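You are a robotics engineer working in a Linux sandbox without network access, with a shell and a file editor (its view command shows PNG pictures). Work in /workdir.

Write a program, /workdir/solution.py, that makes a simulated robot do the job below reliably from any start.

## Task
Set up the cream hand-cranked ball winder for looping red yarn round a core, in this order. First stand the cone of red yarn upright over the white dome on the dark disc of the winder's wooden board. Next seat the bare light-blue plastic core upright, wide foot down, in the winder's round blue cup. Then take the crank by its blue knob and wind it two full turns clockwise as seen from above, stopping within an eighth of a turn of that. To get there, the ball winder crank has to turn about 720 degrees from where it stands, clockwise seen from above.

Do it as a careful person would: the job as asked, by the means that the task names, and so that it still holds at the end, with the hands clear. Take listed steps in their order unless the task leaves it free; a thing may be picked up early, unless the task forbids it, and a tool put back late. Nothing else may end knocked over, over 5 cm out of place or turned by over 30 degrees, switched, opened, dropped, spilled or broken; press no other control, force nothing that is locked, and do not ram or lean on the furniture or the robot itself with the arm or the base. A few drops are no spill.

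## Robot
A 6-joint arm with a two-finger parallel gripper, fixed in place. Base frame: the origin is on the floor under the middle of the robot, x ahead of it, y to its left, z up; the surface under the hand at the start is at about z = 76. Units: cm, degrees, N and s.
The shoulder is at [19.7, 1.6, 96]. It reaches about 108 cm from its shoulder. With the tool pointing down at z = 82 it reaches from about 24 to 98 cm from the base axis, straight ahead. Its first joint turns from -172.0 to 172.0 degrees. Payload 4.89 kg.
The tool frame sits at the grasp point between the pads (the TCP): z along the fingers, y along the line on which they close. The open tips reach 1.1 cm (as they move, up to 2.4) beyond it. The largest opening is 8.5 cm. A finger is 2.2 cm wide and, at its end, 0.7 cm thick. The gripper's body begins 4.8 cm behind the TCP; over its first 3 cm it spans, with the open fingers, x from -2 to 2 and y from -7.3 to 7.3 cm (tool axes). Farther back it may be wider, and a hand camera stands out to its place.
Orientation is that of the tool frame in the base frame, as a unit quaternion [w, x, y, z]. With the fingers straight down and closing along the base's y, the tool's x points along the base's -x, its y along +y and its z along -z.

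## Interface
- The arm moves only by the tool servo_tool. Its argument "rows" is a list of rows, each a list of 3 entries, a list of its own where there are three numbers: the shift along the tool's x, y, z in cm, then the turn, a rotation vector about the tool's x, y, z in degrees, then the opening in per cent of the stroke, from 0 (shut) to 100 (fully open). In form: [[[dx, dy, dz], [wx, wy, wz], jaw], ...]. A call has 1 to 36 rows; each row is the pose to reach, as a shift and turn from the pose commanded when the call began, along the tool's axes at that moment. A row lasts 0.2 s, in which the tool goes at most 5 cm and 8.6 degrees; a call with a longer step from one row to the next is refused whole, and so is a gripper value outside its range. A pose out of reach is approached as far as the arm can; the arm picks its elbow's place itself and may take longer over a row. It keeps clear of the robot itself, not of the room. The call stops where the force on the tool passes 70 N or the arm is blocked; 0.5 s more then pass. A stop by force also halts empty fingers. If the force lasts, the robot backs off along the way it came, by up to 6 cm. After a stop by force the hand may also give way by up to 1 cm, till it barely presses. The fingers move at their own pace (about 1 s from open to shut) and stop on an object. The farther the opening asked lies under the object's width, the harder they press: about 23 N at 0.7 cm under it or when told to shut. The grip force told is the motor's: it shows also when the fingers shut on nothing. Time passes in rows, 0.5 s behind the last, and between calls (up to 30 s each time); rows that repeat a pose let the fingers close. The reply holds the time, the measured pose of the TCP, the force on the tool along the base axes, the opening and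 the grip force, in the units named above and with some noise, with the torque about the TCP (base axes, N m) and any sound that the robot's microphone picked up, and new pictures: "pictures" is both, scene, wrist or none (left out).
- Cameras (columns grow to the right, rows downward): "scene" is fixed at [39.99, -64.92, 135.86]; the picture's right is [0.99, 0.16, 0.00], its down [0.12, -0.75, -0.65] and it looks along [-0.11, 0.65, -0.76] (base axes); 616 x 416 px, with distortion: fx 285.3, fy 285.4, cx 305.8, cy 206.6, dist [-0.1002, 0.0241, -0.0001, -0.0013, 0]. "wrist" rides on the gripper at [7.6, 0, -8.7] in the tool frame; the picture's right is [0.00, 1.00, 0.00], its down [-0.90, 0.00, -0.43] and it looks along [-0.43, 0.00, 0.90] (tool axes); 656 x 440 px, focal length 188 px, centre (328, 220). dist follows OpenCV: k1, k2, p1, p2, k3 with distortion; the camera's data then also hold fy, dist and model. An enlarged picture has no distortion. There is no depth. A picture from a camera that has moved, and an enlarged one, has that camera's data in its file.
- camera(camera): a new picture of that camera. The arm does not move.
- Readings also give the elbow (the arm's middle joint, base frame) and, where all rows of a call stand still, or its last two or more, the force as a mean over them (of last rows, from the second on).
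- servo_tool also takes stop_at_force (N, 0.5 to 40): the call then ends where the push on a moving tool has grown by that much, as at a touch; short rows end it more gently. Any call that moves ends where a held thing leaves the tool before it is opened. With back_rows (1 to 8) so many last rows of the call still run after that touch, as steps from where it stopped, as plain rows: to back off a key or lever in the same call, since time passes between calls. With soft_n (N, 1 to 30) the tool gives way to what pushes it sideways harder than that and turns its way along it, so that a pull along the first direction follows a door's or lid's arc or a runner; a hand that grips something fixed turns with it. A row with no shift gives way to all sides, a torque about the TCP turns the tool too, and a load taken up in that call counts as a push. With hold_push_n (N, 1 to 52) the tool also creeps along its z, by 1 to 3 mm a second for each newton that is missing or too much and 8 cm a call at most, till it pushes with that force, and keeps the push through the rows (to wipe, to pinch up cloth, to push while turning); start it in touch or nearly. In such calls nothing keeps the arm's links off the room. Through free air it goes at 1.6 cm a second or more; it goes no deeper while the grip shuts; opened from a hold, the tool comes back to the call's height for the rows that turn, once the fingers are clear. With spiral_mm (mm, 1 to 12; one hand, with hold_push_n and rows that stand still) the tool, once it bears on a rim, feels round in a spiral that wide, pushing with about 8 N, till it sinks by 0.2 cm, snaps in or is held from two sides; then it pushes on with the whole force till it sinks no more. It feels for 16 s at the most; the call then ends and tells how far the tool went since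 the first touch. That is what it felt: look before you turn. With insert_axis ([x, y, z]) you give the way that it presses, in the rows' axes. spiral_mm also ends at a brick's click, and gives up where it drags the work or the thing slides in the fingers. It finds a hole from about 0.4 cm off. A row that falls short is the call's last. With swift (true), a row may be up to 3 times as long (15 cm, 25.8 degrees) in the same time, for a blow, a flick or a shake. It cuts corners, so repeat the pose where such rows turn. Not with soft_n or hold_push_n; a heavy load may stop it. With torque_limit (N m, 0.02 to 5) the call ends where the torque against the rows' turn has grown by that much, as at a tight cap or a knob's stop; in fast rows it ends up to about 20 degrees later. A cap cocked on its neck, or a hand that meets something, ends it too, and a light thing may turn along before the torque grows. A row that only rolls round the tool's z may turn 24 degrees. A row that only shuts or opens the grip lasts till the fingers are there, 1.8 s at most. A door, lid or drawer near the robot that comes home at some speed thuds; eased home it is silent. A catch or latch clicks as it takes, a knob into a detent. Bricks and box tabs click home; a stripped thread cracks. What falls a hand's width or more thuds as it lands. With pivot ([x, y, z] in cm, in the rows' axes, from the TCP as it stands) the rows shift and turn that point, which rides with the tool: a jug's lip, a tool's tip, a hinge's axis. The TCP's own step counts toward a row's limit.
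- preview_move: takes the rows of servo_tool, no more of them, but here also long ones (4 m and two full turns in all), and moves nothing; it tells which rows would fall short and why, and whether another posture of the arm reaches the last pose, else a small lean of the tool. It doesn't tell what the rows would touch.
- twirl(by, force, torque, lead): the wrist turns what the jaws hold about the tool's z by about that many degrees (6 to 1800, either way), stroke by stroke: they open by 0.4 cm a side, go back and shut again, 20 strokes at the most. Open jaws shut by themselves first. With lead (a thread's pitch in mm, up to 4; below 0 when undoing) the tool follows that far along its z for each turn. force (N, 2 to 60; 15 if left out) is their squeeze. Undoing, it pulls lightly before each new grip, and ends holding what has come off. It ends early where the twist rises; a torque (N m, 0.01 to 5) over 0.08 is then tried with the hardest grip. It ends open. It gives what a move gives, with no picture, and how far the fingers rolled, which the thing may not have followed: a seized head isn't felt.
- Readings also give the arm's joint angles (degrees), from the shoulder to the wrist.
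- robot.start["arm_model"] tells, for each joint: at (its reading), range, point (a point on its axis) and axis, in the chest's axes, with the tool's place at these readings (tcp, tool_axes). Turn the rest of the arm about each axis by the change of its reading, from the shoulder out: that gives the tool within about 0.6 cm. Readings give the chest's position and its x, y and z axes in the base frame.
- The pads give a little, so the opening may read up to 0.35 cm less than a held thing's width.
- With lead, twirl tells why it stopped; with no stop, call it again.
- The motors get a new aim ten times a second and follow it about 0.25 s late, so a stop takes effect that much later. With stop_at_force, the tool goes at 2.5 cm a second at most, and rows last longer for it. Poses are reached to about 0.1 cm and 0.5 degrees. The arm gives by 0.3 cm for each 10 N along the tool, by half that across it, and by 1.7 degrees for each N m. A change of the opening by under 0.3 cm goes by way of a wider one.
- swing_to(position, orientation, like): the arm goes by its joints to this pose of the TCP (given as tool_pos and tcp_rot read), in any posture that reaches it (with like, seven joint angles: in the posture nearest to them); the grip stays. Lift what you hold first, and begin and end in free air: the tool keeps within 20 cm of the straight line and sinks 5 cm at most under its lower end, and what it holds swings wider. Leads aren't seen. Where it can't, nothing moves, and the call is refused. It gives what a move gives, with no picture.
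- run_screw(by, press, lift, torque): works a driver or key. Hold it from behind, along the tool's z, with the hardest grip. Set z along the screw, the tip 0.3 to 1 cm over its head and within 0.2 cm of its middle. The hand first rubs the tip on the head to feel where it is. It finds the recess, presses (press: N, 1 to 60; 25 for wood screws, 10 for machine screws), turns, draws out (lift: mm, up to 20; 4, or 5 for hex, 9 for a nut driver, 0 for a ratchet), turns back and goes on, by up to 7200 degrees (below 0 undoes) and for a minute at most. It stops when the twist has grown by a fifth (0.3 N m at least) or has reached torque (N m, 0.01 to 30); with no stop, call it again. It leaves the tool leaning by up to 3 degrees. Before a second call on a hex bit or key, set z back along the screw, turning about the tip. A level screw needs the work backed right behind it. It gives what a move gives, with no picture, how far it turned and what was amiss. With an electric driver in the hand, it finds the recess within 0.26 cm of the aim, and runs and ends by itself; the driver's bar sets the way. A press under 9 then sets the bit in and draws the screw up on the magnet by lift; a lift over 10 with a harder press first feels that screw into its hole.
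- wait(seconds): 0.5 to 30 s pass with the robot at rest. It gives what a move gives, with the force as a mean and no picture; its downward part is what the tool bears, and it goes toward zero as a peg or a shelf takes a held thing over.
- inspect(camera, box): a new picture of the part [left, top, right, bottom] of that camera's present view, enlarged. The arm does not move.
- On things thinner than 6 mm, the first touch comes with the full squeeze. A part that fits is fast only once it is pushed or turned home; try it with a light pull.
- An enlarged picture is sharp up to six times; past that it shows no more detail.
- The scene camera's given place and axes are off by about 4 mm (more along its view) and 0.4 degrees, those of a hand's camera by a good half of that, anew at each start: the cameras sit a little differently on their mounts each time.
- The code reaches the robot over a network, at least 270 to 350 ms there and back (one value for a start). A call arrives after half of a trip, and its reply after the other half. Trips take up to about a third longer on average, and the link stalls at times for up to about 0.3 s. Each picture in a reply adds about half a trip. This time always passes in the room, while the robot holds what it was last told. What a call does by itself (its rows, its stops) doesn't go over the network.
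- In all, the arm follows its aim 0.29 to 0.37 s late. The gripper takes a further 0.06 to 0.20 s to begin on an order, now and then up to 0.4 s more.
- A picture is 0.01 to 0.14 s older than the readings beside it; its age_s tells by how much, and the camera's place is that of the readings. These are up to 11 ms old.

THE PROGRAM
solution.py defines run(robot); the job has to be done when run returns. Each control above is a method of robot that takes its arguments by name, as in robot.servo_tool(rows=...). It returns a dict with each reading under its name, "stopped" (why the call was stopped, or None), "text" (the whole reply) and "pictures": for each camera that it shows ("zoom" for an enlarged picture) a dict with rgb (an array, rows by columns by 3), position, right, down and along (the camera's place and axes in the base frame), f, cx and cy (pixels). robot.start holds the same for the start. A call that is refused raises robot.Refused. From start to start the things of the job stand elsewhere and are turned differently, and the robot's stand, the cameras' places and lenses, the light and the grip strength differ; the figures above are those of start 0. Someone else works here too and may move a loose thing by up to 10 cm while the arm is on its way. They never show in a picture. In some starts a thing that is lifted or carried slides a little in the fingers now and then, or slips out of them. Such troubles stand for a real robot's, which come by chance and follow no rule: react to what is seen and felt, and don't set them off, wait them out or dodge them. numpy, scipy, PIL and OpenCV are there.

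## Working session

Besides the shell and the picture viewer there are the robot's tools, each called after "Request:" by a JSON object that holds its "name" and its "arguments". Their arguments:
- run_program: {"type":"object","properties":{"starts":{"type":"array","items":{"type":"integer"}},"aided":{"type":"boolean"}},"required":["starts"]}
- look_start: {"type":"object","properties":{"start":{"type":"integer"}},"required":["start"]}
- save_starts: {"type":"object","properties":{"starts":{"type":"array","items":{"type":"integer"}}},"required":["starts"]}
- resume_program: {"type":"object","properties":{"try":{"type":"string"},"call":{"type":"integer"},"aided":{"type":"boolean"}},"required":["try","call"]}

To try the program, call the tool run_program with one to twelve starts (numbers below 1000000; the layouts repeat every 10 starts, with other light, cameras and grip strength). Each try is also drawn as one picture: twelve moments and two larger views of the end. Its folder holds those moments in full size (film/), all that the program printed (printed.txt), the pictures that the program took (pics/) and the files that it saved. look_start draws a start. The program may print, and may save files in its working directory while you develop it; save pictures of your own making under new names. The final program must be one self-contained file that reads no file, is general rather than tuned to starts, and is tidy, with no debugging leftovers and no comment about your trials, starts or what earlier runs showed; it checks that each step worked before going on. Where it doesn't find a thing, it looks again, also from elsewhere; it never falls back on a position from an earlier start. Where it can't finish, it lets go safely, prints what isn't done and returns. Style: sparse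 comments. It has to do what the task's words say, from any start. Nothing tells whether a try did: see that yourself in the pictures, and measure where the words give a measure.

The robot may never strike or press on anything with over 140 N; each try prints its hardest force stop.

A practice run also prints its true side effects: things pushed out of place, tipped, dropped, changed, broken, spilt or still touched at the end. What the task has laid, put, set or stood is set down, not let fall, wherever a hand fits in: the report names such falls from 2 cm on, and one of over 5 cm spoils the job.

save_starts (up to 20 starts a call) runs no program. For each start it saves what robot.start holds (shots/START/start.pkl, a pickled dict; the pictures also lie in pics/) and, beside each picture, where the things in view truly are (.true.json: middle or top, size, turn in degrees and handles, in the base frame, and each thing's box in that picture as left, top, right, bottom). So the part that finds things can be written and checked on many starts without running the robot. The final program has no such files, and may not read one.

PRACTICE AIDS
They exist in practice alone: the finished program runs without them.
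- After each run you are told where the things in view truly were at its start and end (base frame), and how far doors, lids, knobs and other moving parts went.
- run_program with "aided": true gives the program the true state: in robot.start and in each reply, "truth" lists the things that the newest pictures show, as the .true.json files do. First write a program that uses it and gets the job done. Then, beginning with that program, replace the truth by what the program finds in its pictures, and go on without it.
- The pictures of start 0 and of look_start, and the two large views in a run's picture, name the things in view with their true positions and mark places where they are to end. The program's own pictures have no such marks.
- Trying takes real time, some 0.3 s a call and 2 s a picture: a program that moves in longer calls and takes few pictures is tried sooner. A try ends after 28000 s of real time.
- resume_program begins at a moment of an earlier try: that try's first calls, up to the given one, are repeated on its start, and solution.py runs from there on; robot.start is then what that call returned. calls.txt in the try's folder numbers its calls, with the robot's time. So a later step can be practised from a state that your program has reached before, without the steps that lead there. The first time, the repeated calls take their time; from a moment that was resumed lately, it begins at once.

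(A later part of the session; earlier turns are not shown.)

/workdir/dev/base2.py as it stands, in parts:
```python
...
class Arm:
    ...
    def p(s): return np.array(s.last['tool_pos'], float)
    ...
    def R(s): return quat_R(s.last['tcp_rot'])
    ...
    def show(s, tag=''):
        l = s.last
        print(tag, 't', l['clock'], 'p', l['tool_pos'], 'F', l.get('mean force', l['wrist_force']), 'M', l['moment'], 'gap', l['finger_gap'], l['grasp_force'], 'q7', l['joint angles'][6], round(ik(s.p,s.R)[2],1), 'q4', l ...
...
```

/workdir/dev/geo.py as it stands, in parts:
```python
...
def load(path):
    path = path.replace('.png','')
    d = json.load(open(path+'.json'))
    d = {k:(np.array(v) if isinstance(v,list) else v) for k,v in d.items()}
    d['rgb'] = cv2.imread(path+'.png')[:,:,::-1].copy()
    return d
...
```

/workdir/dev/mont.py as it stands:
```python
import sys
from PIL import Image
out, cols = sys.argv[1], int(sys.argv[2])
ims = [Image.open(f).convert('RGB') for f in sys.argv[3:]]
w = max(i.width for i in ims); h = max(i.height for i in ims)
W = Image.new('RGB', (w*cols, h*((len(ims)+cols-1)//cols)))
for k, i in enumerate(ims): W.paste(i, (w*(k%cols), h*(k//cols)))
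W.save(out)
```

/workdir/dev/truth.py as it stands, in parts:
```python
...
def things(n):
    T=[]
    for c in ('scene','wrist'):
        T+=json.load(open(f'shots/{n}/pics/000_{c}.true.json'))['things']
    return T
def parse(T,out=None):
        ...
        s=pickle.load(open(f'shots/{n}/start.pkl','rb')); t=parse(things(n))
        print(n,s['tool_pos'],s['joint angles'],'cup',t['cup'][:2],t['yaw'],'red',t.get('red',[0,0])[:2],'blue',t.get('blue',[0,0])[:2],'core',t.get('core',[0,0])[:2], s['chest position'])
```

```bash
cd /workdir; cat > dev/main.py <<'E'
"""Sets up the ball winder: red cone over the dome, core into the cup, two turns of the crank.

Lengths are in cm and angles in degrees. Things are found by fitting their outlines to colour borders.
"""
from typing import NamedTuple

import cv2
import numpy as np
from scipy import ndimage
from scipy.spatial.transform import Rotation

UP = np.array([0.0, 0.0, 1.0])
TABLE = 76.0
WINDING = 720.0
HOVER = 9.0
MARGIN = 2.5


class Failure(Exception):
    """The step cannot be finished."""


class Setback(Failure):
    """The step can be begun again."""


# ---------------------------------------------------------------- geometry

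def norm(v):
    return np.linalg.norm(v, axis=-1)


def dot(a, b):
    return (a * b).sum(-1)


def unit(v):
    return v / np.maximum(norm(v), 1e-9)[..., None]


def heading(angle):
    a = np.radians(angle)
    return np.stack([np.cos(a), np.sin(a), np.zeros_like(a)], -1)


def wrap(angle):
    return (angle + 180) % 360 - 180


def turn(axis, angle):
    vectors = np.multiply.outer(np.asarray(angle, float), axis)
    matrices = Rotation.from_rotvec(vectors.reshape(-1, 3), degrees=True).as_matrix()
    return matrices.reshape(vectors.shape + (3,))


def corners(xs, ys, zs):
    return np.array([(x, y, z) for x in xs for y in ys for z in zs], float)


def pointing_down(azimuth, lean=0.0):
    """Tool axes with the camera towards the azimuth and the fingers leaning that way."""
    return turn(UP, azimuth) @ turn([0, -1, 0], lean) @ np.diag([1.0, -1.0, -1.0])


class Pose:
    """One pose of the tool, or an array of them."""

    def __init__(self, p, R):
        shape = np.broadcast_shapes(np.shape(p)[:-1], np.shape(R)[:-2])
        self.p = np.broadcast_to(p, shape + (3,))
        self.R = np.broadcast_to(R, shape + (3, 3))
        self.z = self.R[..., 2]
        self.back = unit(UP - self.z)

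    def __getitem__(self, index):
        return Pose(self.p[index], self.R[index])

    def shifted(self, shift):
        return Pose(self.p + shift, self.R)

    def backed(self, rise):
        return self.shifted(self.back * (rise / self.back[..., 2])[..., None])

    def place(self, points):
        return self.p[..., None, :] + points @ np.swapaxes(self.R, -1, -2)


# ---------------------------------------------------------------- the things

class Shape(NamedTuple):
    """A round thing; its coloured parts are convex and given as (height, radius) rings."""
    name: str
    colour: str
    length: float
    parts: tuple
    grip: float = 0.0
    width: float = 0.0
    jaw: float = 100.0


YARN = (((1.3, 4.05), (1.75, 4.29), (16.8, 3.1), (17.2, 2.7)),)
RED_CONE = Shape('red cone', 'red', 17.4, YARN, grip=14.0, width=6.5)
BLUE_CONE = Shape('blue cone', 'blue', 17.4, YARN, grip=14.0, width=6.5)
CORE = Shape('core', 'blue', 9.5, (((0.1, 2.88), (1.02, 2.88)), ((0.9, 1.91), (9.21, 1.6), (9.5, 1.31))),
             grip=7.3, width=3.4, jaw=75.0)
CUP = Shape('cup', 'blue', 1.84, (((0.0, 3.57), (1.84, 3.57)),))
DISC = Shape('disc', 'dark', 0.6, (((0.0, 5.15), (0.6, 5.15)),))
DOME = Shape('dome', 'cream', 2.9, (((0.0, 2.6), (2.9, 1.45)),))
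KNOB = Shape('knob', 'blue', 3.1, (((0.0, 1.07), (2.82, 1.15), (3.1, 1.03)),), grip=2.9, width=2.3, jaw=60.0)
CIRCLE = heading(np.arange(48) * 7.5)[:, :2]


class Body(NamedTuple):
    shape: Shape
    foot: np.ndarray
    axis: np.ndarray = UP

    @property
    def centre(self):
        return self.foot + self.axis * self.shape.length / 2

    @property
    def tilt(self):
        return np.degrees(np.arccos(np.clip(self.axis[2], -1, 1)))

    def outline(self, grow=0.0):
        first = unit(np.cross(self.axis, [0.3, 0.8, 0.52]))
        ring = CIRCLE @ [first, np.cross(self.axis, first)]
        ends = (-grow, grow) if grow else (0.0,)
        return [np.vstack([self.foot + (h + end) * self.axis + (r + grow) * ring for h, r in part for end in ends])
                for part in self.shape.parts]

    def moved(self, shift, rotation=np.eye(3), pivot=0.0):
        return Body(self.shape, rotation @ (self.foot - pivot) + pivot + shift, rotation @ self.axis)

    def in_tool(self, pose):
        return self.moved(-pose.p, pose.R.T, pose.p)

    def in_room(self, pose):
        return self.moved(pose.p, pose.R)

    def distance(self, other):
        return max(norm(self.foot - other.foot), norm(self.centre - other.centre))


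class Winder(NamedTuple):
    """Its origin is on the table under the cup, with x along the board towards the disc."""
    origin: np.ndarray
    yaw: float
    crank: float = 0.0

    def at(self, *points):
        return self.origin + np.array(points, float).squeeze() @ turn(UP, self.yaw).T

    def knob_foot(self, crank):
        return self.at((-7.2, 11.5, 6.15)) + 5.0 * heading(crank)

    @property
    def knob(self):
        return Body(KNOB, self.knob_foot(self.crank))

    @property
    def cup(self):
        return Body(CUP, self.at((0, 0, 5.04)))

    @property
    def disc(self):
        return Body(DISC, self.at((12.23, 2.02, 1.2)))

    @property
    def cone_seat(self):
        return self.at((12.23, 2.02, 1.8))

    @property
    def core_seat(self):
        return self.at((0, 0, 5.4))

    def solids(self):
        board = corners((-13.6, 18.6), (-5.3, 14.4), (0, 1.2))
        case = corners((-12.4, 4.6), (-4.2, 9.8), (0, 4.0))
        hub = corners((-10.0, -4.2), (9.0, 14.0), (0, 5.5))
        guide = corners((-12.5, -9.9), (-9.3, 0.2), (4.0, 15.7))
        round_parts = self.cup, self.disc, Body(DOME, self.cone_seat)
        return [self.at(*box) for box in (board, case, hub, guide)] + [b.outline()[0] for b in round_parts]


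# Spots on and beside the winder, by the colour that they show.
WINDER_SPOTS = (
    ('blue', corners((-1.8, 0, 1.8), (-1.8, 0, 1.8), (6.0,))),
    ('cream', np.vstack([corners((-9, -6), (-2, 2, 5, 8), (4.0,)), corners((-3, 0, 3), (7.5,), (4.0,))])),
    ('cream', corners((11.5, 13.0), (1.3, 2.8), (3.8,))),
    ('dark', np.c_[4.1 * CIRCLE[::4] + (12.23, 2.02), np.full(12, 1.8)]),
    ('wood', np.vstack([corners((8, 11, 14, 17), (9.5, 13), (1.2,)), corners((17.5,), (-4, 7), (1.2,))])),
    ('dark', np.vstack([corners((21,), (-3, 2, 7, 12), (0,)), corners((2, 7, 12, 17), (17,), (0,))])),
)


# ---------------------------------------------------------------- seeing

class Shot:
    """A picture with its camera. `mount` corrects the camera's given place and axes."""

    def __init__(self, picture, mount=np.zeros(6), blind=()):
        self.origin = np.array(picture['position'], float)
        self.axes = np.array([picture[key] for key in ('right', 'down', 'along')], float)
        self.focal = picture['f']
        self.centre = np.array([picture['cx'], picture['cy']]) - 0.5
        self.radial = picture.get('dist', (0, 0))[:2]
        self.mount = mount
        self.size = picture['rgb'].shape[:2]
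        r, g, b = cv2.split(cv2.GaussianBlur(picture['rgb'].astype(np.float32), (0, 0), 0.8))
        total = r + g + b + 15
        low, high = np.minimum(np.minimum(r, g), b), np.maximum(np.maximum(r, g), b)
        wood = (r - b > 0.12 * total) & (r - g < 0.2 * total) & (r > 130)
        self.contrast = {'red': r - g, 'blue': b - r, 'dark': -r}
        self.mask = {
            'red': r - g > 0.25 * total,
            'blue': (b - r > 0.13 * total) & (b - g > 0.22 * (b - r)),
            'dark': r < 0.62 * (np.median(r[wood]) if wood.any() else 200),
            'wood': wood,
            'cream': low > 140,
            'vivid': (high - low > 0.13 * total) & ((high > 150) | (b > r)),
        }
        self.blind = self.cover(blind)
        self.borders, self.regions = {}, {}

    def project(self, points, mount=None):
        mount = self.mount if mount is None else mount
        q = (points - self.origin) @ self.axes.T
        q = q + mount[:3] + np.cross(np.radians(mount[3:]), q)
        flat = q[..., :2] / np.maximum(q[..., 2:], 0.2)
        r2 = np.minimum(dot(flat, flat), 3)[..., None]
        return flat * (1 + self.radial[0] * r2 + self.radial[1] * r2 ** 2) * self.focal + self.centre

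    def on_level(self, pixel, z):
        ray = np.append((pixel - self.centre) / self.focal, 1) @ self.axes
        return self.origin + ray * (z - self.origin[2]) / min(ray[2], -0.05)

    def scale(self, point):
        return self.focal / max((point - self.origin) @ self.axes[2], 2.0)

    def sample(self, image, points, blind=None):
        """The image's values at the points, and which of the points are in view."""
        pixels = np.rint(self.project(points)).astype(int)
        inside = np.clip(pixels, 0, np.array(self.size[::-1]) - 1)
        index = inside[..., 1], inside[..., 0]
        return image[index], (pixels == inside).all(-1) & ~(self.blind if blind is None else blind)[index]

    def hulls(self, parts):
        return [cv2.convexHull(np.rint(self.project(part) * 8).astype(np.int32)) for part in parts]

    def cover(self, parts):
        image = np.zeros(self.size, np.uint8)
        for hull in self.hulls(parts):
            cv2.fillConvexPoly(image, hull, 1, shift=3)
        return image.view(bool)

    def region(self, colour):
        """The colour's mask without specks and holes."""
        if colour not in self.regions:
            mask = ndimage.binary_opening(self.mask[colour], np.ones((3, 3)))
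            self.regions[colour] = mask if colour == 'dark' else ndimage.binary_fill_holes(mask)
        return self.regions[colour]

    def hidden(self, others):
        """Where the fingers or the other things may be in the way."""
        hidden = self.blind.copy()
        for other in others:
            shown = cv2.dilate(self.region(other.shape.colour).view(np.uint8), np.ones((5, 5))).view(bool)
            hidden |= self.cover(other.outline(0.3)) & shown
        return hidden

    def border(self, colour):
        """Points on the colour's border, to a fraction of a pixel, with their outward normals."""
        if colour not in self.borders:
            mask = self.region(colour).astype(np.uint8)
            contours = cv2.findContours(mask, cv2.RETR_LIST, cv2.CHAIN_APPROX_NONE)[0]
            points = np.vstack([np.zeros((0, 2), int)] + [contour[::2, 0] for contour in contours])
            points = points[((points > 3) & (points < np.array(self.size[::-1]) - 4)).all(1)]
            slope = np.dstack(np.gradient(cv2.GaussianBlur(mask.astype(np.float32), (0, 0), 2))[::-1])
            normals = -unit(slope[points[:, 1], points[:, 0]])
            steps = np.arange(-4, 4.01, 0.5)
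            probes = points[:, None] + normals[:, None] * steps[:, None]
            values = ndimage.map_coordinates(self.contrast[colour], probes.T[::-1], order=1, mode='nearest')
            weight = np.maximum(-np.gradient(values, axis=0), 0) ** 3 + 1e-9
            self.borders[colour] = points + normals * (steps @ weight / weight.sum(0))[:, None], normals
        return self.borders[colour]


class Sight:
    """The border near one body in one shot, to be matched with the body's outline."""

    def __init__(self, shot, body, hidden):
        points, normals = shot.border(body.shape.colour)
        usable = shot.cover(body.outline(3.5)) & ~hidden
        keep = usable[tuple(np.clip(np.rint(points).astype(int)[:, ::-1], 0, np.array(shot.size) - 1).T)]
        stride = 1 + keep.sum() // 250
        self.shot, self.points, self.normals = shot, points[keep][::stride], normals[keep][::stride]
        self.scale = shot.scale(body.centre)

    def match(self, parts):
        """For each point: its distance outside the outline, the normal there, and the edge it lies on."""
        best, first = None, 0
        for part in parts:
            i = cv2.convexHull(part.astype(np.float32), returnPoints=False)[:, 0]
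            j = np.roll(i, -1)
            edge = part[j] - part[i]
            normal = unit(edge[:, ::-1] * (1, -1))
            outside = np.where(norm(edge) > 1e-3, self.points @ normal.T - dot(part[i], normal), -1e9)
            k = outside.argmax(1)
            along = np.clip(dot(self.points - part[i[k]], edge[k]) / (dot(edge[k], edge[k]) + 1e-9), 0, 1)
            rows = np.c_[outside.max(1), normal[k], i[k] + first, j[k] + first, along]
            best = rows if best is None else np.where(rows[:, :1] < best[:, :1], rows, best)
            first += len(part)
        return best


def adjust(spread, sights, draw):
    """Robust least squares for the changes, of the expected spread, that lay outlines on borders.

    draw(changes) gives the projected parts for each sight.
    """
    spread = np.array(spread, float)
    x = np.zeros(len(spread))
    for gate in (3.5, 3, 2, 1.5, 1, 0.7, 0.5, 0.35, 0.3, 0.3):
        normal, gradient = np.diag(spread ** -2), -x / spread ** 2
        nudged = [draw(x + step) for step in 1e-3 * np.eye(len(x))]
        for n, (sight, parts) in enumerate(zip(sights, draw(x))):
            rows = sight.match(parts)
            reach = max(gate * sight.scale, 2.0)
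            rows = rows[(abs(rows[:, 0]) < reach) & (dot(rows[:, 1:3], sight.normals) > 0.75)]
            i, j, along = rows[:, 3].astype(int), rows[:, 4].astype(int), rows[:, 5:]
            motion = 1e3 * (np.array([np.vstack(other[n]) for other in nudged]) - np.vstack(parts))
            slope = dot(motion[:, i] * (1 - along) + motion[:, j] * along, rows[:, 1:3])
            weight = (1 - (rows[:, 0] / reach) ** 2) ** 2 * 40 / max(len(rows), 40) / (0.5 + 0.06 * sight.scale) ** 2
            normal += (slope * weight) @ slope.T
            gradient += (slope * weight) @ rows[:, 0]
        x += np.linalg.solve(normal, gradient)
    return x


class Evidence:
    """Some shots, less what the fingers and the other known things hide in them."""

    def __init__(self, shots, others=()):
        self.views = [(shot, shot.hidden(others)) for shot in shots]

    def score(self, body):
        """How well the body's outline covers its colour, from 0 to 1; low where little of it shows."""
        inner, outer = body.outline(), body.outline(1.0)
        hits = union = seen = 1e-6
        for shot, hidden in self.views:
            area = max(cv2.contourArea(cv2.convexHull(np.vstack(shot.hulls(inner)))) / 64, 1)
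            inside, colour = shot.cover(inner) & ~hidden, shot.region(body.shape.colour)
            hits += np.count_nonzero(inside & colour) / area
            union += np.count_nonzero(inside | shot.cover(outer) & colour & ~hidden) / area
            seen += np.count_nonzero(inside) / area
        return hits / union * min(1, seen / (0.3 if len(self.views) == 1 else 0.9))

    def refine(self, body, spread, basis=np.eye(3), pivot=None):
        """The body shifted along and turned about the basis to fit; spread is in cm and degrees."""
        pivot = body.centre if pivot is None else pivot
        sights = [Sight(shot, body, hidden) for shot, hidden in self.views]
        sights = [sight for sight in sights if len(sight.points) > 5]

        def posed(x):
            return body.moved(basis @ x[:3], turn(basis @ x[3:], 1), pivot)

        def draw(x):
            parts = posed(x).outline()
            return [[sight.shot.project(part) for part in parts] for sight in sights]

        return posed(adjust(spread, sights, draw))

    def best(self, bodies, least=0.68):
        scores = [self.score(body) for body in bodies]
        return bodies[np.argmax(scores)] if scores and max(scores) > least else None

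    def patches(self, shape, height):
        """Places at that height behind each patch of the shape's colour that is not too small for it."""
        for shot, hidden in self.views:
            mask = (shot.region(shape.colour) & ~hidden).view(np.uint8)
            _, _, stats, centres = cv2.connectedComponentsWithStats(mask)
            for area, pixel in zip(stats[1:, cv2.CC_STAT_AREA], centres[1:]):
                place = shot.on_level(pixel, height)
                if area > shape.width ** 2 * shot.scale(place) ** 2 and norm(place - shot.origin) < 90:
                    yield place

    def locate(self, shape, table, guesses=()):
        """The thing wherever it stands or lies, or None."""
        foot_radius, top_radius = shape.parts[0][1][1], shape.parts[-1][-2][1]
        slope = (foot_radius - top_radius) / shape.length
        trials = [Body(shape, place - UP * shape.length / 2) for place in self.patches(shape, table + shape.length / 2)]
        trials += [Body(shape, place - axis * shape.length / 2, axis)
                   for place in self.patches(shape, table + (foot_radius + top_radius) / 2)
                   for axis in unit(heading(np.arange(0, 360, 30)) - UP * slope)]
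        trials.sort(key=self.score, reverse=True)
        standing = [body for body in trials if body.tilt < 45][:4]
        lying = [body for body in trials if body.tilt > 45][:8]
        found = self.best([self.refine(body, (3, 3, 1.5, 15, 15, 15)) for body in [*guesses, *standing, *lying]])
        if found and found.tilt < 5 and abs(found.foot[2] - table) < 0.6:
            return self.refine(Body(shape, np.append(found.foot[:2], table)), (1, 1, 1e-3, 1e-3, 1e-3, 1e-3))
        return found

    def track(self, body):
        """The body, looked for at its place and nearby at the same level and tilt, or None."""
        places = [place for place in self.patches(body.shape, body.centre[2]) if norm(place - body.centre) < 16]
        spread = (3, 3, 0.02, 0.1, 0.1, 0.1) if body.tilt < 1 else (3, 3, 0.15, 2, 2, 15)
        return self.best([self.refine(body.moved(place - body.centre), spread) for place in [body.centre, *places]])


def spot_winder(shots):
    """The winder to about a centimetre, or None."""
    cups = corners(np.arange(-20, 125, 1.25), np.arange(-110, 110, 1.25), (TABLE + 6,))
    cups = cups[np.any([np.logical_and(*shot.sample(shot.mask['blue'], cups)) for shot in shots], 0)]
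    if not len(cups):
        return None
    origins, yaws = cups - 6 * UP, np.arange(0, 360, 5.0)
    scores = 0
    for colour, spots in WINDER_SPOTS:
        points = origins[:, None, None] + spots @ np.swapaxes(turn(UP, yaws), 1, 2)
        samples = [shot.sample(shot.mask[colour], points) for shot in shots]
        hits = sum((value & seen).sum(-1) for value, seen in samples)
        scores = scores + hits / np.maximum(sum(seen.sum(-1) for _, seen in samples), len(spots))
    i, j = np.unravel_index(scores.argmax(), scores.shape)
    return Winder(origins[i], yaws[j]) if scores[i, j] > 0.7 * len(WINDER_SPOTS) else None


def spot_crank(winder, evidence):
    """The crank's angle, or None."""
    angles = np.arange(0, 360, 8.0)
    rough = angles[np.argmax([evidence.score(winder._replace(crank=angle).knob) for angle in angles])]
    knob = evidence.refine(winder._replace(crank=rough).knob, (1, 1, 0.05, 0.1, 0.1, 0.1))
    arm = knob.foot - winder.knob_foot(rough) + 5.0 * heading(rough)
    return np.degrees(np.arctan2(arm[1], arm[0])) if evidence.score(knob) > 0.45 else None


def fit_winder(winder, shots):
    """The winder's exact pose and the hand camera's mounting error, from shots of differing poses."""
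    def marks(model):
        return model.cup, model.disc, model.knob

    pairs = [(k, Sight(shot, body, shot.blind)) for shot in shots for k, body in enumerate(marks(winder))]
    pairs = [(k, sight) for k, sight in pairs if len(sight.points) > 5]

    def posed(x):
        return Winder(winder.origin + x[:3], winder.yaw + x[3], winder.crank + x[4])

    def draw(x):
        outlines = [body.outline()[0] for body in marks(posed(x))]
        return [[sight.shot.project(outlines[k], x[5:])] for k, sight in pairs]

    x = adjust((2, 2, 1, 5, 10) + (0.25,) * 6, [sight for _, sight in pairs], draw)
    return posed(x), x[5:]
E
cat > dev/t1.py <<'E'
import sys,time,pickle; sys.path.insert(0,'dev')
from main import *
import truth
for n in range(40):
    s=pickle.load(open(f'shots/{n}/start.pkl','rb')); t=truth.parse(truth.things(n))
    pose=Pose(np.array(s['tool_pos']),Rotation.from_quat(np.roll(s['tcp_rot'],-1)).as_matrix())
    g=s['finger_gap']/2
    blind=[pose.place(b*[1,sg,1]) for sg in (1,-1) for b in (corners((-1.5,1.5),(g-.3,g+2),(-3,2.6)),corners((-2.2,2.2),(g-1,8),(-8,-2)),corners((-3,3),(0,5),(-9,-5)))]
    sc=Shot(s['pictures']['scene']); wr=Shot(s['pictures']['wrist'],blind=blind)
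    out=[]
    t0=time.time()
    for sh in ([sc,wr],[sc],[wr]):
        w=spot_winder(sh)
        out.append(None if w is None else (np.round(w.origin[:2]-t['cup'][:2],1).tolist(), round(wrap(w.yaw+180-t['yaw']))))
    print(n,out,round(time.time()-t0,1))
E
python dev/t1.py
```

```text
0 [([-1.0, -1.6], 5), ([0.2, -0.4], 0), None] 0.9
1 [None, None, None] 1.6
2 [([-1.0, -1.2], 5), ([-1.0, -1.2], 5), None] 0.9
3 [([0.2, -0.4], 5), ([0.2, -0.4], 5), None] 4.3
4 [None, None, None] 0.9
5 [([0.2, -0.4], -5), ([0.2, -0.4], -5), None] 0.6
6 [([-0.8, -0.2], 0), ([-0.8, -1.5], 0), None] 0.7
7 [([-0.8, -0.2], 5), ([-0.8, -0.2], 5), None] 0.5
8 [([-0.8, 1.0], 0), ([-0.8, 1.0], 0), None] 1.0
9 [([0.5, 1.0], -10), ([0.5, 1.0], -10), None] 0.7
10 [([-1.0, -0.4], 0), ([-1.0, -0.4], 5), None] 0.5
11 [([-0.2, -0.2], 5), ([-0.2, -0.2], 5), None] 0.7
12 [None, ([0.2, 1.2], -5), None] 1.0
13 [([0.2, 0.9], -5), ([-1.0, -0.4], 0), None] 0.6
14 [([0.2, -1.6], 5), ([0.2, -1.6], 5), None] 0.5
15 [([-1.0, -0.4], 0), ([-1.0, -0.4], 0), None] 0.5
16 [([-0.8, -0.2], 5), ([-0.8, 1.0], -5), ([-0.8, -0.2], 5)] 1.5
17 [([-0.8, -0.2], 5), ([-0.8, -0.2], 5), None] 0.9
18 [([0.5, -0.2], 0), ([1.8, 1.0], -5), None] 1.4
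19 [([0.5, -0.2], -5), ([-0.8, -1.5], 5), None] 0.6
20 [([0.2, 0.9], 0), ([0.2, 0.9], 0), None] 0.7
21 [None, None, None] 0.9
22 [([0.2, 0.0], 0), ([-1.0, -1.2], 5), None] 0.5
23 [([-1.0, -0.4], 5), ([-1.0, -0.4], 5), None] 0.7
24 [([0.2, 0.9], -5), ([-1.0, -0.4], 0), None] 0.6
25 [([0.2, 0.9], -5), ([0.2, -0.4], 0), None] 0.7
26 [None, None, None] 0.8
27 [None, None, None] 1.2
28 [([0.5, 1.0], 0), ([1.8, 1.0], 0), None] 0.6
29 [([0.5, -0.2], -5), ([0.5, -0.2], 0), None] 1.1
30 [([-1.0, -1.6], 5), None, None] 1.3
31 [None, None, None] 0.6
32 [([0.2, 0.0], 0), ([0.2, 0.0], 0), None] 1.0
33 [([0.2, -0.4], 0), ([-1.0, -1.6], 0), None] 1.0
34 [([0.2, -0.4], 5), ([0.2, -0.4], 5), None] 1.8
35 [([0.2, 0.9], 0), ([0.2, 0.9], 0), None] 1.3
36 [([-0.8, 1.0], 5), ([-0.8, 1.0], 5), None] 0.8
37 [([-0.8, -0.2], 5), ([-0.8, -0.2], 5), None] 0.8
38 [([0.5, -0.2], 5), ([0.5, -0.2], 5), None] 1.3
39 [([-0.8, -0.2], 5), ([-0.8, -0.2], 5), None] 0.5
```

```bash
cd /workdir; cat > dev/t2.py <<'E'
import sys,time,pickle; sys.path.insert(0,'dev')
from main import *
M=pickle.load(open('runs/005_start7/meta.pkl','rb'))
def blind(pose,gap):
    g=gap/2
    return [pose.place(b*[1,sg,1]) for sg in (1,-1) for b in (corners((-1.5,1.5),(g-.3,g+2),(-3,2.6)),corners((-2.2,2.2),(g-1,8),(-8,-2)),corners((-3,3),(0,5),(-9,-5)))]
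ims=[]
for i in (0,4,25,27):
    m=M[i]; print(m[0],m[5])
    sh=Shot(m[3],np.load('/tmp/mount7.npy'),blind(Pose(m[1],m[2]),m[5]))
    im=m[3]['rgb'][:,:,::-1].copy(); im=np.clip((im/255.)**.6*255,0,255).astype(np.uint8)
    for h in sh.hulls(blind(Pose(m[1],m[2]),m[5])): cv2.polylines(im,[h],True,(0,255,0),1,cv2.LINE_AA,3)
    cv2.imwrite(f'/tmp/o{len(ims)}.png',im); ims.append(im)
E
python dev/t2.py; python dev/mont.py /tmp/a.png 2 /tmp/o{0,1,2,3}.png; ls runs/005_start7/pics | head -100 | tr '\n' ' '
```

```text
wide 8.52
wide 8.52
wrist 6.46
wrist 3.49
000_scene.json 000_scene.png 000_wrist.json 000_wrist.png 002_wrist.json 002_wrist.png 004_zoom.json 004_zoom.png 005_zoom.json 005_zoom.png 006_zoom.json 006_zoom.png 007_wrist.json 007_wrist.png 009_zoom.json 009_zoom.png 010_zoom.json 010_zoom.png 011_zoom.json 011_zoom.png 012_wrist.json 012_wrist.png 014_zoom.json 014_zoom.png 015_zoom.json 015_zoom.png 016_zoom.json 016_zoom.png 017_wrist.json 017_wrist.png 018_zoom.json 018_zoom.png 020_zoom.json 020_zoom.png 021_zoom.json 021_zoom.png 022_zoom.json 022_zoom.png 023_wrist.json 023_wrist.png 024_zoom.json 024_zoom.png 026_zoom.json 026_zoom.png 027_zoom.json 027_zoom.png 028_zoom.json 028_zoom.png 029_scene.json 029_scene.png 030_zoom.json 030_zoom.png 031_scene.json 031_scene.png 032_zoom.json 032_zoom.png 033_wrist.json 033_wrist.png 034_wrist.json 034_wrist.png 038_wrist.json 038_wrist.png 040_wrist.json 040_wrist.png 041_wrist.json 041_wrist.png 043_zoom.json 043_zoom.png 044_scene.json 044_scene.png 045_zoom.json 045_zoom.png 046_wrist.json 046_wrist.png 052_wrist.json 052_wrist.png 053_wrist.json 053_wrist.png 054_wrist.json 054_wrist.png 058_wrist.json 058_wrist.png 060_wrist.json 060_wrist.png 061_wrist.json 061_wrist.png 063_zoom.json 063_zoom.png 064_scene.json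 064_scene.png 065_zoom.json 065_zoom.png 066_wrist.json 066_wrist.png 072_wrist.json 072_wrist.png 073_wrist.json 073_wrist.png 084_wrist.json 084_wrist.png 
```

View /tmp/a.png

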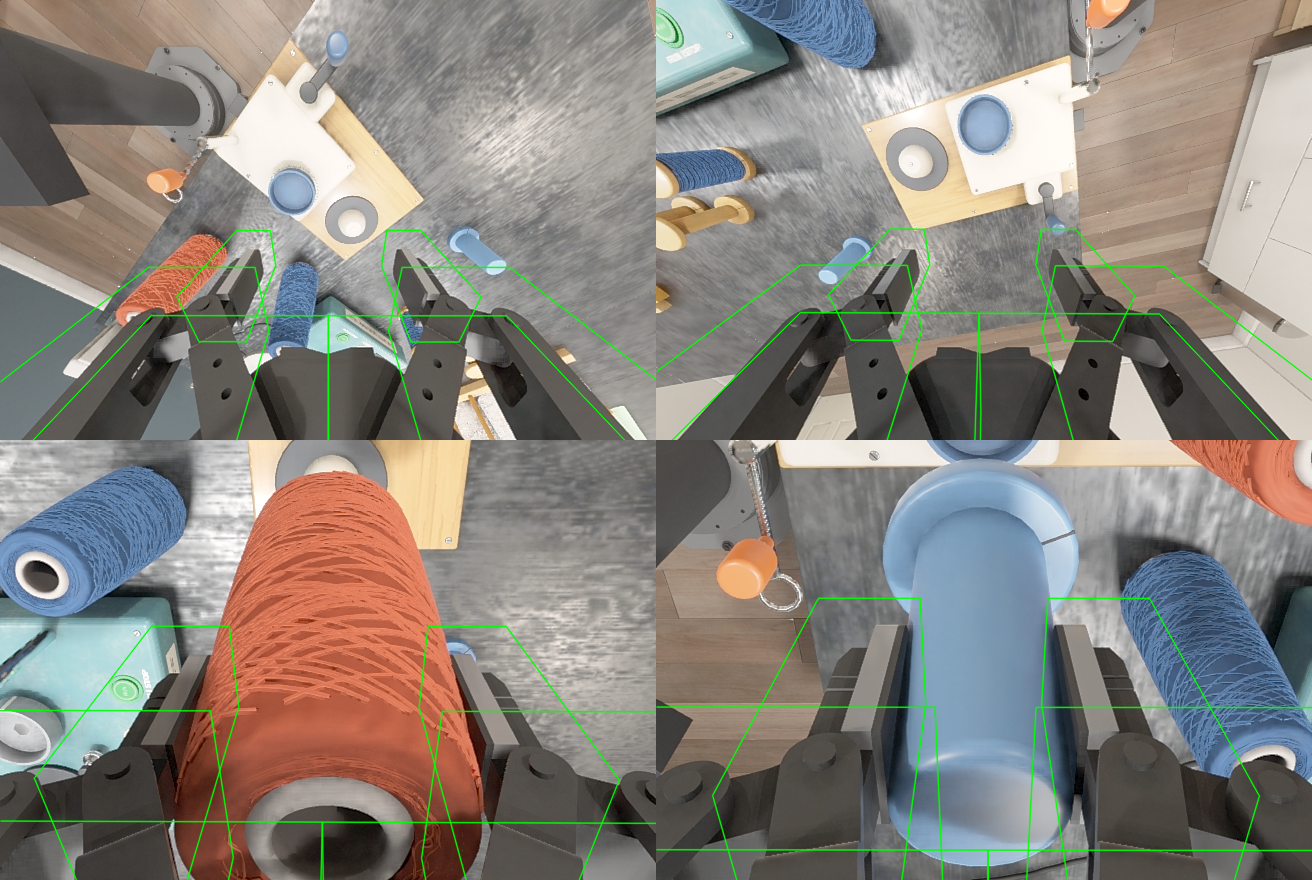

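```bash
cd /workdir; cat > dev/t3.py <<'E'
import sys,time,pickle; sys.path.insert(0,'dev')
from main import *
import truth
for n in range(0,40,1):
    s=pickle.load(open(f'shots/{n}/start.pkl','rb')); t=truth.parse(truth.things(n))
    pose=Pose(np.array(s['tool_pos']),Rotation.from_quat(np.roll(s['tcp_rot'],-1)).as_matrix())
    g=s['finger_gap']/2
    blind=[pose.place(b*[1,sg,1]) for sg in (1,-1) for b in (corners((-1.5,1.5),(g-.3,g+2),(-3,2.6)),corners((-2.2,2.2),(g-1,8),(-8,-2)),corners((-3,3),(0,5),(-9,-5)))]
    sc=Shot(s['pictures']['scene']); wr=Shot(s['pictures']['wrist'],blind=blind)
    w=Winder(np.append(t['cup'][:2],76),t['yaw']-180)
    o=''
    for sh in (sc,wr):
        for c,sp in WINDER_SPOTS:
            v,k=sh.sample(sh.mask[c],w.at(*sp)); o+=f'{c[0]}{(v&k).sum():2d}/{k.sum():<2d} '
        o+=' | '
    print(n,o)
E
python dev/t3.py
```

```text
0 b 9/9  c11/11 c 4/4  d 9/12 w10/10 d 8/8   | b 0/0  c 0/0  c 1/3  d 1/8  w 0/1  d 0/1   | 
1 b 9/9  c10/11 c 4/4  d 3/12 w 1/10 d 0/8   | b 9/9  c11/11 c 1/1  d 0/6  w 0/2  d 0/4   | 
2 b 9/9  c11/11 c 4/4  d 8/12 w10/10 d 8/8   | b 9/9  c10/11 c 4/4  d 0/12 w 2/8  d 0/2   | 
3 b 9/9  c11/11 c 4/4  d 4/12 w10/10 d 5/8   | b 9/9  c11/11 c 4/4  d 0/12 w 4/10 d 1/7   | 
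4 b 9/9  c10/11 c 4/4  d 0/12 w 0/10 d 0/8   | b 0/0  c 8/8  c 4/4  d 3/12 w 4/7  d 0/5   | 
5 b 9/9  c11/11 c 3/4  d 7/12 w 5/10 d 8/8   | b 0/0  c 1/1  c 0/0  d 1/3  w 0/1  d 0/0   | 
6 b 8/9  c11/11 c 4/4  d 6/12 w 9/10 d 3/8   | b 8/8  c 8/8  c 0/0  d 0/0  w 1/1  d 0/2   | 
7 b 9/9  c11/11 c 4/4  d12/12 w10/10 d 8/8   | b 9/9  c11/11 c 4/4  d 0/9  w 7/8  d 0/5   | 
8 b 9/9  c10/11 c 4/4  d 7/12 w 6/10 d 3/8   | b 0/0  c 7/7  c 0/0  d 0/1  w 0/1  d 2/3   | 
9 b 9/9  c11/11 c 4/4  d 0/12 w10/10 d 4/8   | b 8/8  c 1/1  c 3/3  d 0/10 w 1/2  d 0/1   | 
10 b 9/9  c11/11 c 4/4  d12/12 w10/10 d 8/8   | b 0/0  c 1/1  c 0/0  d 2/4  w 0/1  d 0/1   | 
11 b 9/9  c11/11 c 4/4  d12/12 w 9/10 d 7/8   | b 9/9  c11/11 c 4/4  d 4/12 w 1/7  d 2/6   | 
12 b 9/9  c11/11 c 4/4  d 2/12 w 8/10 d 1/8   | b 6/6  c 9/9  c 0/0  d 1/5  w 0/3  d 0/4   | 
13 b 9/9  c11/11 c 4/4  d 8/12 w10/10 d 8/8   | b 6/6  c 3/3  c 4/4  d 0/12 w 9/10 d 1/6   | 
14 b 9/9  c11/11 c 4/4  d 5/12 w 9/10 d 8/8   | b 0/0  c 0/0  c 0/0  d 0/0  w 0/0  d 0/0   | 
15 b 8/9  c11/11 c 3/4  d 8/12 w10/10 d 8/8   | b 9/9  c11/11 c 4/4  d 0/10 w 8/8  d 2/5   | 
16 b 8/9  c11/11 c 3/4  d 6/12 w10/10 d 8/8   | b 8/8  c 7/7  c 4/4  d11/12 w 8/10 d 3/6   | 
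17 b 9/9  c11/11 c 4/4  d12/12 w 9/10 d 8/8   | b 9/9  c10/11 c 4/4  d 0/12 w 0/7  d 0/2   | 
18 b 9/9  c 9/11 c 4/4  d 9/12 w 9/10 d 6/8   | b 9/9  c11/11 c 4/4  d 0/11 w 2/3  d 0/5   | 
19 b 9/9  c11/11 c 4/4  d12/12 w10/10 d 8/8   | b 9/9  c11/11 c 4/4  d 0/12 w 0/10 d 0/8   | 
20 b 9/9  c11/11 c 4/4  d 8/12 w10/10 d 8/8   | b 9/9  c10/11 c 4/4  d 0/12 w 0/4  d 0/2   | 
21 b 9/9  c11/11 c 4/4  d 0/12 w10/10 d 0/8   | b 9/9  c11/11 c 4/4  d 0/8  w 0/3  d 0/4   | 
22 b 9/9  c11/11 c 4/4  d12/12 w10/10 d 8/8   | b 9/9  c11/11 c 4/4  d 0/12 w 5/10 d 0/6   | 
23 b 9/9  c11/11 c 4/4  d12/12 w 9/10 d 8/8   | b 9/9  c11/11 c 4/4  d 0/12 w 2/3  d 0/5   | 
24 b 9/9  c11/11 c 4/4  d 8/12 w10/10 d 8/8   | b 3/3  c 9/9  c 0/0  d 0/3  w 2/2  d 0/4   | 
25 b 9/9  c11/11 c 4/4  d10/12 w 9/10 d 8/8   | b 9/9  c 4/4  c 4/4  d 0/12 w 0/10 d 1/7   | 
26 b 9/9  c10/11 c 4/4  d 4/12 w10/10 d 0/8   | b 1/1  c 0/0  c 0/0  d 1/4  w 0/0  d 0/0   | 
27 b 7/9  c10/11 c 4/4  d 2/12 w 0/10 d 0/8   | b 6/6  c 8/8  c 0/0  d 0/0  w 0/1  d 1/3   | 
28 b 9/9  c 9/11 c 4/4  d10/12 w 9/10 d 4/8   | b 9/9  c10/10 c 4/4  d 0/12 w 3/5  d 0/4   | 
29 b 9/9  c10/11 c 4/4  d10/12 w 6/10 d 3/8   | b 0/0  c 7/7  c 4/4  d 5/12 w 0/7  d 0/5   | 
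30 b 8/9  c11/11 c 4/4  d 2/12 w 7/10 d 0/8   | b 1/1  c 8/8  c 4/4  d 8/10 w 6/6  d 2/5   | 
31 b 9/9  c10/11 c 4/4  d 0/12 w 9/10 d 0/8   | b 9/9  c11/11 c 4/4  d 0/12 w 1/10 d 0/6   | 
32 b 9/9  c11/11 c 4/4  d12/12 w10/10 d 8/8   | b 9/9  c11/11 c 4/4  d 0/12 w 0/9  d 2/6   | 
33 b 8/9  c11/11 c 3/4  d 7/12 w10/10 d 8/8   | b 9/9  c11/11 c 4/4  d 0/12 w 3/5  d 2/5   | 
34 b 9/9  c11/11 c 4/4  d 9/12 w10/10 d 8/8   | b 9/9  c 9/9  c 4/4  d 7/12 w 4/10 d 2/7   | 
35 b 9/9  c10/11 c 4/4  d 9/12 w 9/10 d 6/8   | b 9/9  c11/11 c 4/4  d 0/12 w 4/10 d 1/8   | 
36 b 9/9  c10/11 c 4/4  d 0/12 w 6/10 d 0/8   | b 0/0  c 1/1  c 0/1  d 3/4  w 0/1  d 0/1   | 
37 b 9/9  c10/11 c 4/4  d 4/12 w10/10 d 4/8   | b 9/9  c 9/9  c 4/4  d 0/12 w 7/9  d 0/6   | 
38 b 9/9  c11/11 c 4/4  d 6/12 w 9/10 d 3/8   | b 9/9  c10/10 c 4/4  d 0/7  w 0/1  d 0/4   | 
39 b 9/9  c11/11 c 4/4  d11/12 w10/10 d 8/8   | b 9/9  c10/11 c 4/4  d 0/12 w 0/8  d 0/5   | 
```

```bash
cd /workdir; cat > dev/t3.py <<'E'
import sys,time,pickle; sys.path.insert(0,'dev')
from main import *
import truth
for n in range(0,40,1):
    s=pickle.load(open(f'shots/{n}/start.pkl','rb')); t=truth.parse(truth.things(n))
    pose=Pose(np.array(s['tool_pos']),Rotation.from_quat(np.roll(s['tcp_rot'],-1)).as_matrix())
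    g=s['finger_gap']/2
    blind=[pose.place(b*[1,sg,1]) for sg in (1,-1) for b in (corners((-1.5,1.5),(g-.3,g+2),(-3,2.6)),corners((-2.2,2.2),(g-1,8),(-8,-2)),corners((-3,3),(0,5),(-9,-5)))]
    sc=Shot(s['pictures']['scene']); wr=Shot(s['pictures']['wrist'],blind=blind)
    w=Winder(np.append(t['cup'][:2],76),t['yaw']-180)
    o=''
    for sh,k in ((sc,'scene'),(wr,'wrist')):
        rgb=s['pictures'][k]['rgb']
        for c,sp in [WINDER_SPOTS[i] for i in (0,1,3,4,5)]:
            v,k=sh.sample(rgb,w.at(*sp)); o+=' '+(','.join('%3d'%x for x in np.median(v[k],0)) if k.sum()>2 else '-'*11)
        o+=' | '
    if n%2 or n in (4,12,26): print('%2d'%n,o)
E
python dev/t3.py
```

```text
 1   75,104,141 242,244,239 125,130,127 236,214,165 134,139,143 |  109,135,173 242,233,226 131,129,132 ----------- 184,180,180 | 
 3   95,135,188 255,255,255 100,109,122 246,218,150  79, 90, 98 |  104,136,179 253,249,241 120,120,124 243,220,173 131,128,129 | 
 4  105,141,183 246,255,254 139,147,155 241,243,234 165,176,181 |  ----------- 236,235,234 111,114,120 227,205,153 142,139,140 | 
 5   78,110,148 227,239,238  87, 96,101 204,185,120  72, 78, 80 |  ----------- ----------- 103,107,114 ----------- ----------- | 
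 7   74, 94,125 239,231,218  79, 79, 81 215,171,104  72, 72, 70 |  101,127,162 244,236,227 117,117,118 229,197,131 121,117,113 | 
 9   95,123,160 255,252,241 102,101,103 245,208,131  89, 88, 86 |   94,130,173 ----------- 107,110,113 ----------- ----------- | 
11   93,122,158 228,230,223 106,111,113 217,189,126 100,102,102 |   87,114,148 200,195,189 110,110,113 202,188,162 143,142,141 | 
12   85,114,149 234,229,221 109,110,111 220,190,140 117,119,121 |  119,168,223 255,255,255 128,139,151 255,247,193 155,161,162 | 
13   77, 96,129 239,221,209  84, 79, 81 217,170,108  71, 67, 75 |  111,148,197 254,254,254 125,128,135 254,231,167 140,138,138 | 
15   66, 89,116 224,216,196  74, 73, 68 199,157, 93  68, 73, 70 |  105,134,169 242,236,229 122,122,125 231,201,137 110,108,104 | 
17   69, 97,137 227,226,217  86, 89, 93 223,191,125  85, 91, 92 |   89,114,146 216,221,217 128,130,136 212,206,181 ----------- | 
19   69, 98,140 250,245,233  79, 75, 77 235,194,124  79, 80, 81 |  109,140,184 253,254,253 144,150,161 248,240,215 158,164,169 | 
21  113,139,171 254,247,238 129,124,118 237,196,128 114,110,106 |  115,154,215 245,249,255 145,149,170 247,243,246 217,223,242 | 
23   86,119,161 249,250,245  80, 80, 80 230,194,127  74, 77, 78 |  132,169,217 255,255,255 145,151,158 254,232,170 142,144,147 | 
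25   78,106,142 232,225,216  83, 83, 86 218,179,113  68, 78, 79 |  124,170,221 255,255,255 141,149,155 255,254,228 150,158,156 | 
26   89,111,141 237,231,224 110,108,110 223,190,133 146,140,125 |  ----------- ----------- 110,118,124 ----------- ----------- | 
27   93,118,152 247,238,231 125,123,125 238,212,175 182,175,156 |  101,140,183 230,233,227 ----------- -----------  79,110,118 | 
29   73, 95,123 211,211,205  95, 97, 99 200,175,129 125,121,113 |  ----------- 215,218,216 102,105,108 205,193,147 140,141,138 | 
31  103,131,167 247,246,236 121,124,125 239,208,138 108,110,107 |  115,144,180 250,243,233 142,140,139 255,240,219 176,175,170 | 
33   83,112,148 238,234,226  80, 82, 85 213,177,117  69, 76, 75 |  102,130,165 226,224,220 119,120,124 214,196,148 113,110,110 | 
35   57, 78,113 202,201,193  66, 65, 67 183,148, 91  73, 71, 66 |  101,131,168 229,230,225 120,125,127 215,198,153 128,130,127 | 
37   84,117,158 245,246,239  96, 98, 98 233,200,133  93, 92, 90 |  101,134,169 249,248,237 114,114,114 241,215,148 122,119,114 | 
39   74,102,138 223,220,207  81, 85, 91 217,180,114  69, 67, 66 |  120,154,198 255,255,255 153,158,165 255,254,230 177,175,166 | 
```

```bash
cd /workdir; python - <<'E'
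s=open('dev/main.py').read()
a=s.index("        r, g, b = cv2.split(cv2.GaussianBlur"); b=s.index("        self.blind = self.cover(blind)")
s=s[:a]+'''        r, g, b = cv2.split(balanced(picture['rgb']))
        total = r + g + b + 15
        low, high = np.minimum(np.minimum(r, g), b), np.maximum(np.maximum(r, g), b)
        dark = r < 0.7 * ndimage.maximum_filter(cv2.GaussianBlur(r, (0, 0), 2), int(0.3 * self.focal))
        self.contrast = {'red': r - g, 'blue': b - r, 'dark': -r}
        self.mask = {
            'red': r - g > 0.22 * total,
            'blue': (b - r > 0.09 * total) & (b - g > 0.25 * (b - r)),
            'dark': dark,
            'wood': ~dark & (g > 130) & (r - b > 0.04 * total),
            'cream': ~dark & (low > 140) & (high - low < 0.07 * total),
            'vivid': (high - low > 0.13 * total) & ((g > 150) | (b > r)),
        }
'''+s[b:]
s=s.replace('''class Shot:
''','''def balanced(rgb):
    """The picture smoothed and freed of its colour cast, going by its grey parts."""
    image = cv2.GaussianBlur(rgb.astype(np.float32), (0, 0), 0.8)
    pixels = image[::4, ::4].reshape(-1, 3)
    level = pixels.mean(1)
    grey = (np.ptp(pixels, axis=1) < 0.22 * level) & (level > 50) & (level < 190)
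    return image / np.median(pixels[grey] / level[grey, None], 0) if grey.sum() > 300 else image


class Shot:
''')
open('dev/main.py','w').write(s)
E
python dev/t1.py | cut -c1-100
cat > dev/t4.py <<'E'
import sys,time,pickle; sys.path.insert(0,'dev')
from main import *
for k,n in enumerate((21,39,19,12)):
    s=pickle.load(open(f'shots/{n}/start.pkl','rb'))
    p=s['pictures']['wrist']; sh=Shot(p); im=p['rgb'][:,:,::-1].copy(); o=im//3
    for c,col in (('vivid',(0,160,0)),('red',(0,0,255)),('blue',(255,80,0))): o[sh.mask[c]]=col
    o2=im//3
    for c,col in (('dark',(90,0,90)),('wood',(0,200,255)),('cream',(255,255,255))): o2[sh.mask[c]]=col
    cv2.imwrite(f'/tmp/o{k}.png',np.hstack([im,o,o2])[:380])
E
python dev/t4.py;  python dev/mont.py /tmp/a.png 1 /tmp/o{0,1,2,3}.png
```

```text
0 [([-1.0, -1.6], 5), ([-1.0, -1.6], 5), None] 1.1
1 [([-0.2, -0.2], 0), ([-1.5, -0.2], 5), None] 2.1
2 [([-1.0, -1.2], 5), ([-1.0, -1.2], 5), ([0.2, -1.2], 5)] 1.6
3 [([0.2, -0.4], 0), ([0.2, -0.4], 5), ([0.2, -0.4], 0)] 4.7
4 [([0.2, 0.9], 0), ([-1.0, -0.4], 5), None] 1.2
5 [([-1.0, -1.6], 5), ([-1.0, -1.6], 5), None] 0.6
6 [([-0.8, -1.5], 5), ([-0.8, -1.5], 5), None] 1.8
7 [([-0.8, -0.2], 5), ([-0.8, -1.5], 5), ([-0.8, -0.2], 5)] 0.9
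8 [([0.5, 1.0], -5), ([0.5, 1.0], -5), None] 1.3
9 [([0.5, -0.2], 0), ([-0.8, -1.5], 5), None] 1.1
10 [([0.2, -0.4], 0), ([-1.0, -0.4], 0), None] 0.6
11 [([-0.2, 1.0], 0), ([-0.2, -0.2], 0), ([-0.2, 1.0], -10)] 0.8
12 [([0.2, 1.2], 0), ([0.2, 1.2], -5), None] 2.2
13 [([0.2, -0.4], 0), ([-1.0, -0.4], 0), ([-1.0, -1.6], 5)] 0.7
14 [([0.2, -1.6], 5), ([0.2, -1.6], 5), None] 0.7
15 [([0.2, 0.9], -5), ([-1.0, -0.4], 0), ([0.2, -0.4], 5)] 0.9
16 [([-0.8, -0.2], 0), ([-2.0, -0.2], 5), ([0.5, -0.2], 0)] 2.2
17 [([-0.8, -0.2], 5), ([-0.8, -0.2], 5), ([-0.8, 1.0], 5)] 1.1
18 [([0.5, -0.2], 0), ([1.8, -0.2], 0), ([-0.8, -0.2], 0)] 1.8
19 [([-0.8, -1.5], 5), ([-0.8, -1.5], 5), ([0.5, -0.2], 0)] 0.9
20 [([0.2, 0.9], 0), ([-1.0, 0.9], 5), ([-1.0, -0.4], 0)] 1.0
21 [([-0.2, 1.0], 0), ([-0.2, 1.0], 0), None] 1.9
22 [([0.2, 0.0], -5), ([-1.0, -1.2], 5), ([0.2, 0.0], -5)] 0.5
23 [([-1.0, -1.6], 5), ([-1.0, -1.6], 5), ([0.2, -0.4], 0)] 0.8
24 [([0.2, -0.4], 0), ([-1.0, -0.4], 0), None] 0.6
25 [([-1.0, 0.9], 0), ([-1.0, 0.9], 0), ([-1.0, -0.4], 0)] 0.8
26 [([0.5, -0.2], -5), ([0.5, -0.2], -5), None] 2.2
27 [([1.8, 1.0], -5), ([1.8, 1.0], -5), None] 4.5
28 [([0.5, 1.0], 0), ([1.8, 1.0], 0), ([0.5, 1.0], -5)] 0.8
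29 [([0.5, -0.2], 0), ([0.5, -0.2], 0), None] 2.2
30 [([0.2, -1.6], 5), ([0.2, -0.4], -5), None] 2.6
31 [([-0.2, 1.0], 0), ([-0.2, -0.2], 5), ([-0.2, 1.0], -5)] 0.7
32 [([0.2, 0.0], 0), ([0.2, -1.2], 5), ([0.2, 0.0], 0)] 1.0
33 [([0.2, -0.4], 0), ([0.2, -1.6], 0), ([0.2, 0.9], 0)] 1.5
34 [([0.2, -0.4], 0), ([0.2, -0.4], 5), ([0.2, -0.4], 0)] 3.0
35 [([0.2, -0.4], 0), ([0.2, 0.9], 0), ([0.2, -0.4], 0)] 2.7
36 [([0.5, 2.2], -5), ([0.5, 2.2], -5), None] 2.7
37 [([0.5, -0.2], 0), ([0.5, -0.2], 0), ([0.5, -0.2], 0)] 2.0
38 [([0.5, -0.2], 5), ([0.5, -0.2], 5), None] 2.7
39 [([0.5, -0.2], 0), ([-0.8, -0.2], 5), ([0.5, -0.2], 0)] 0.7
```

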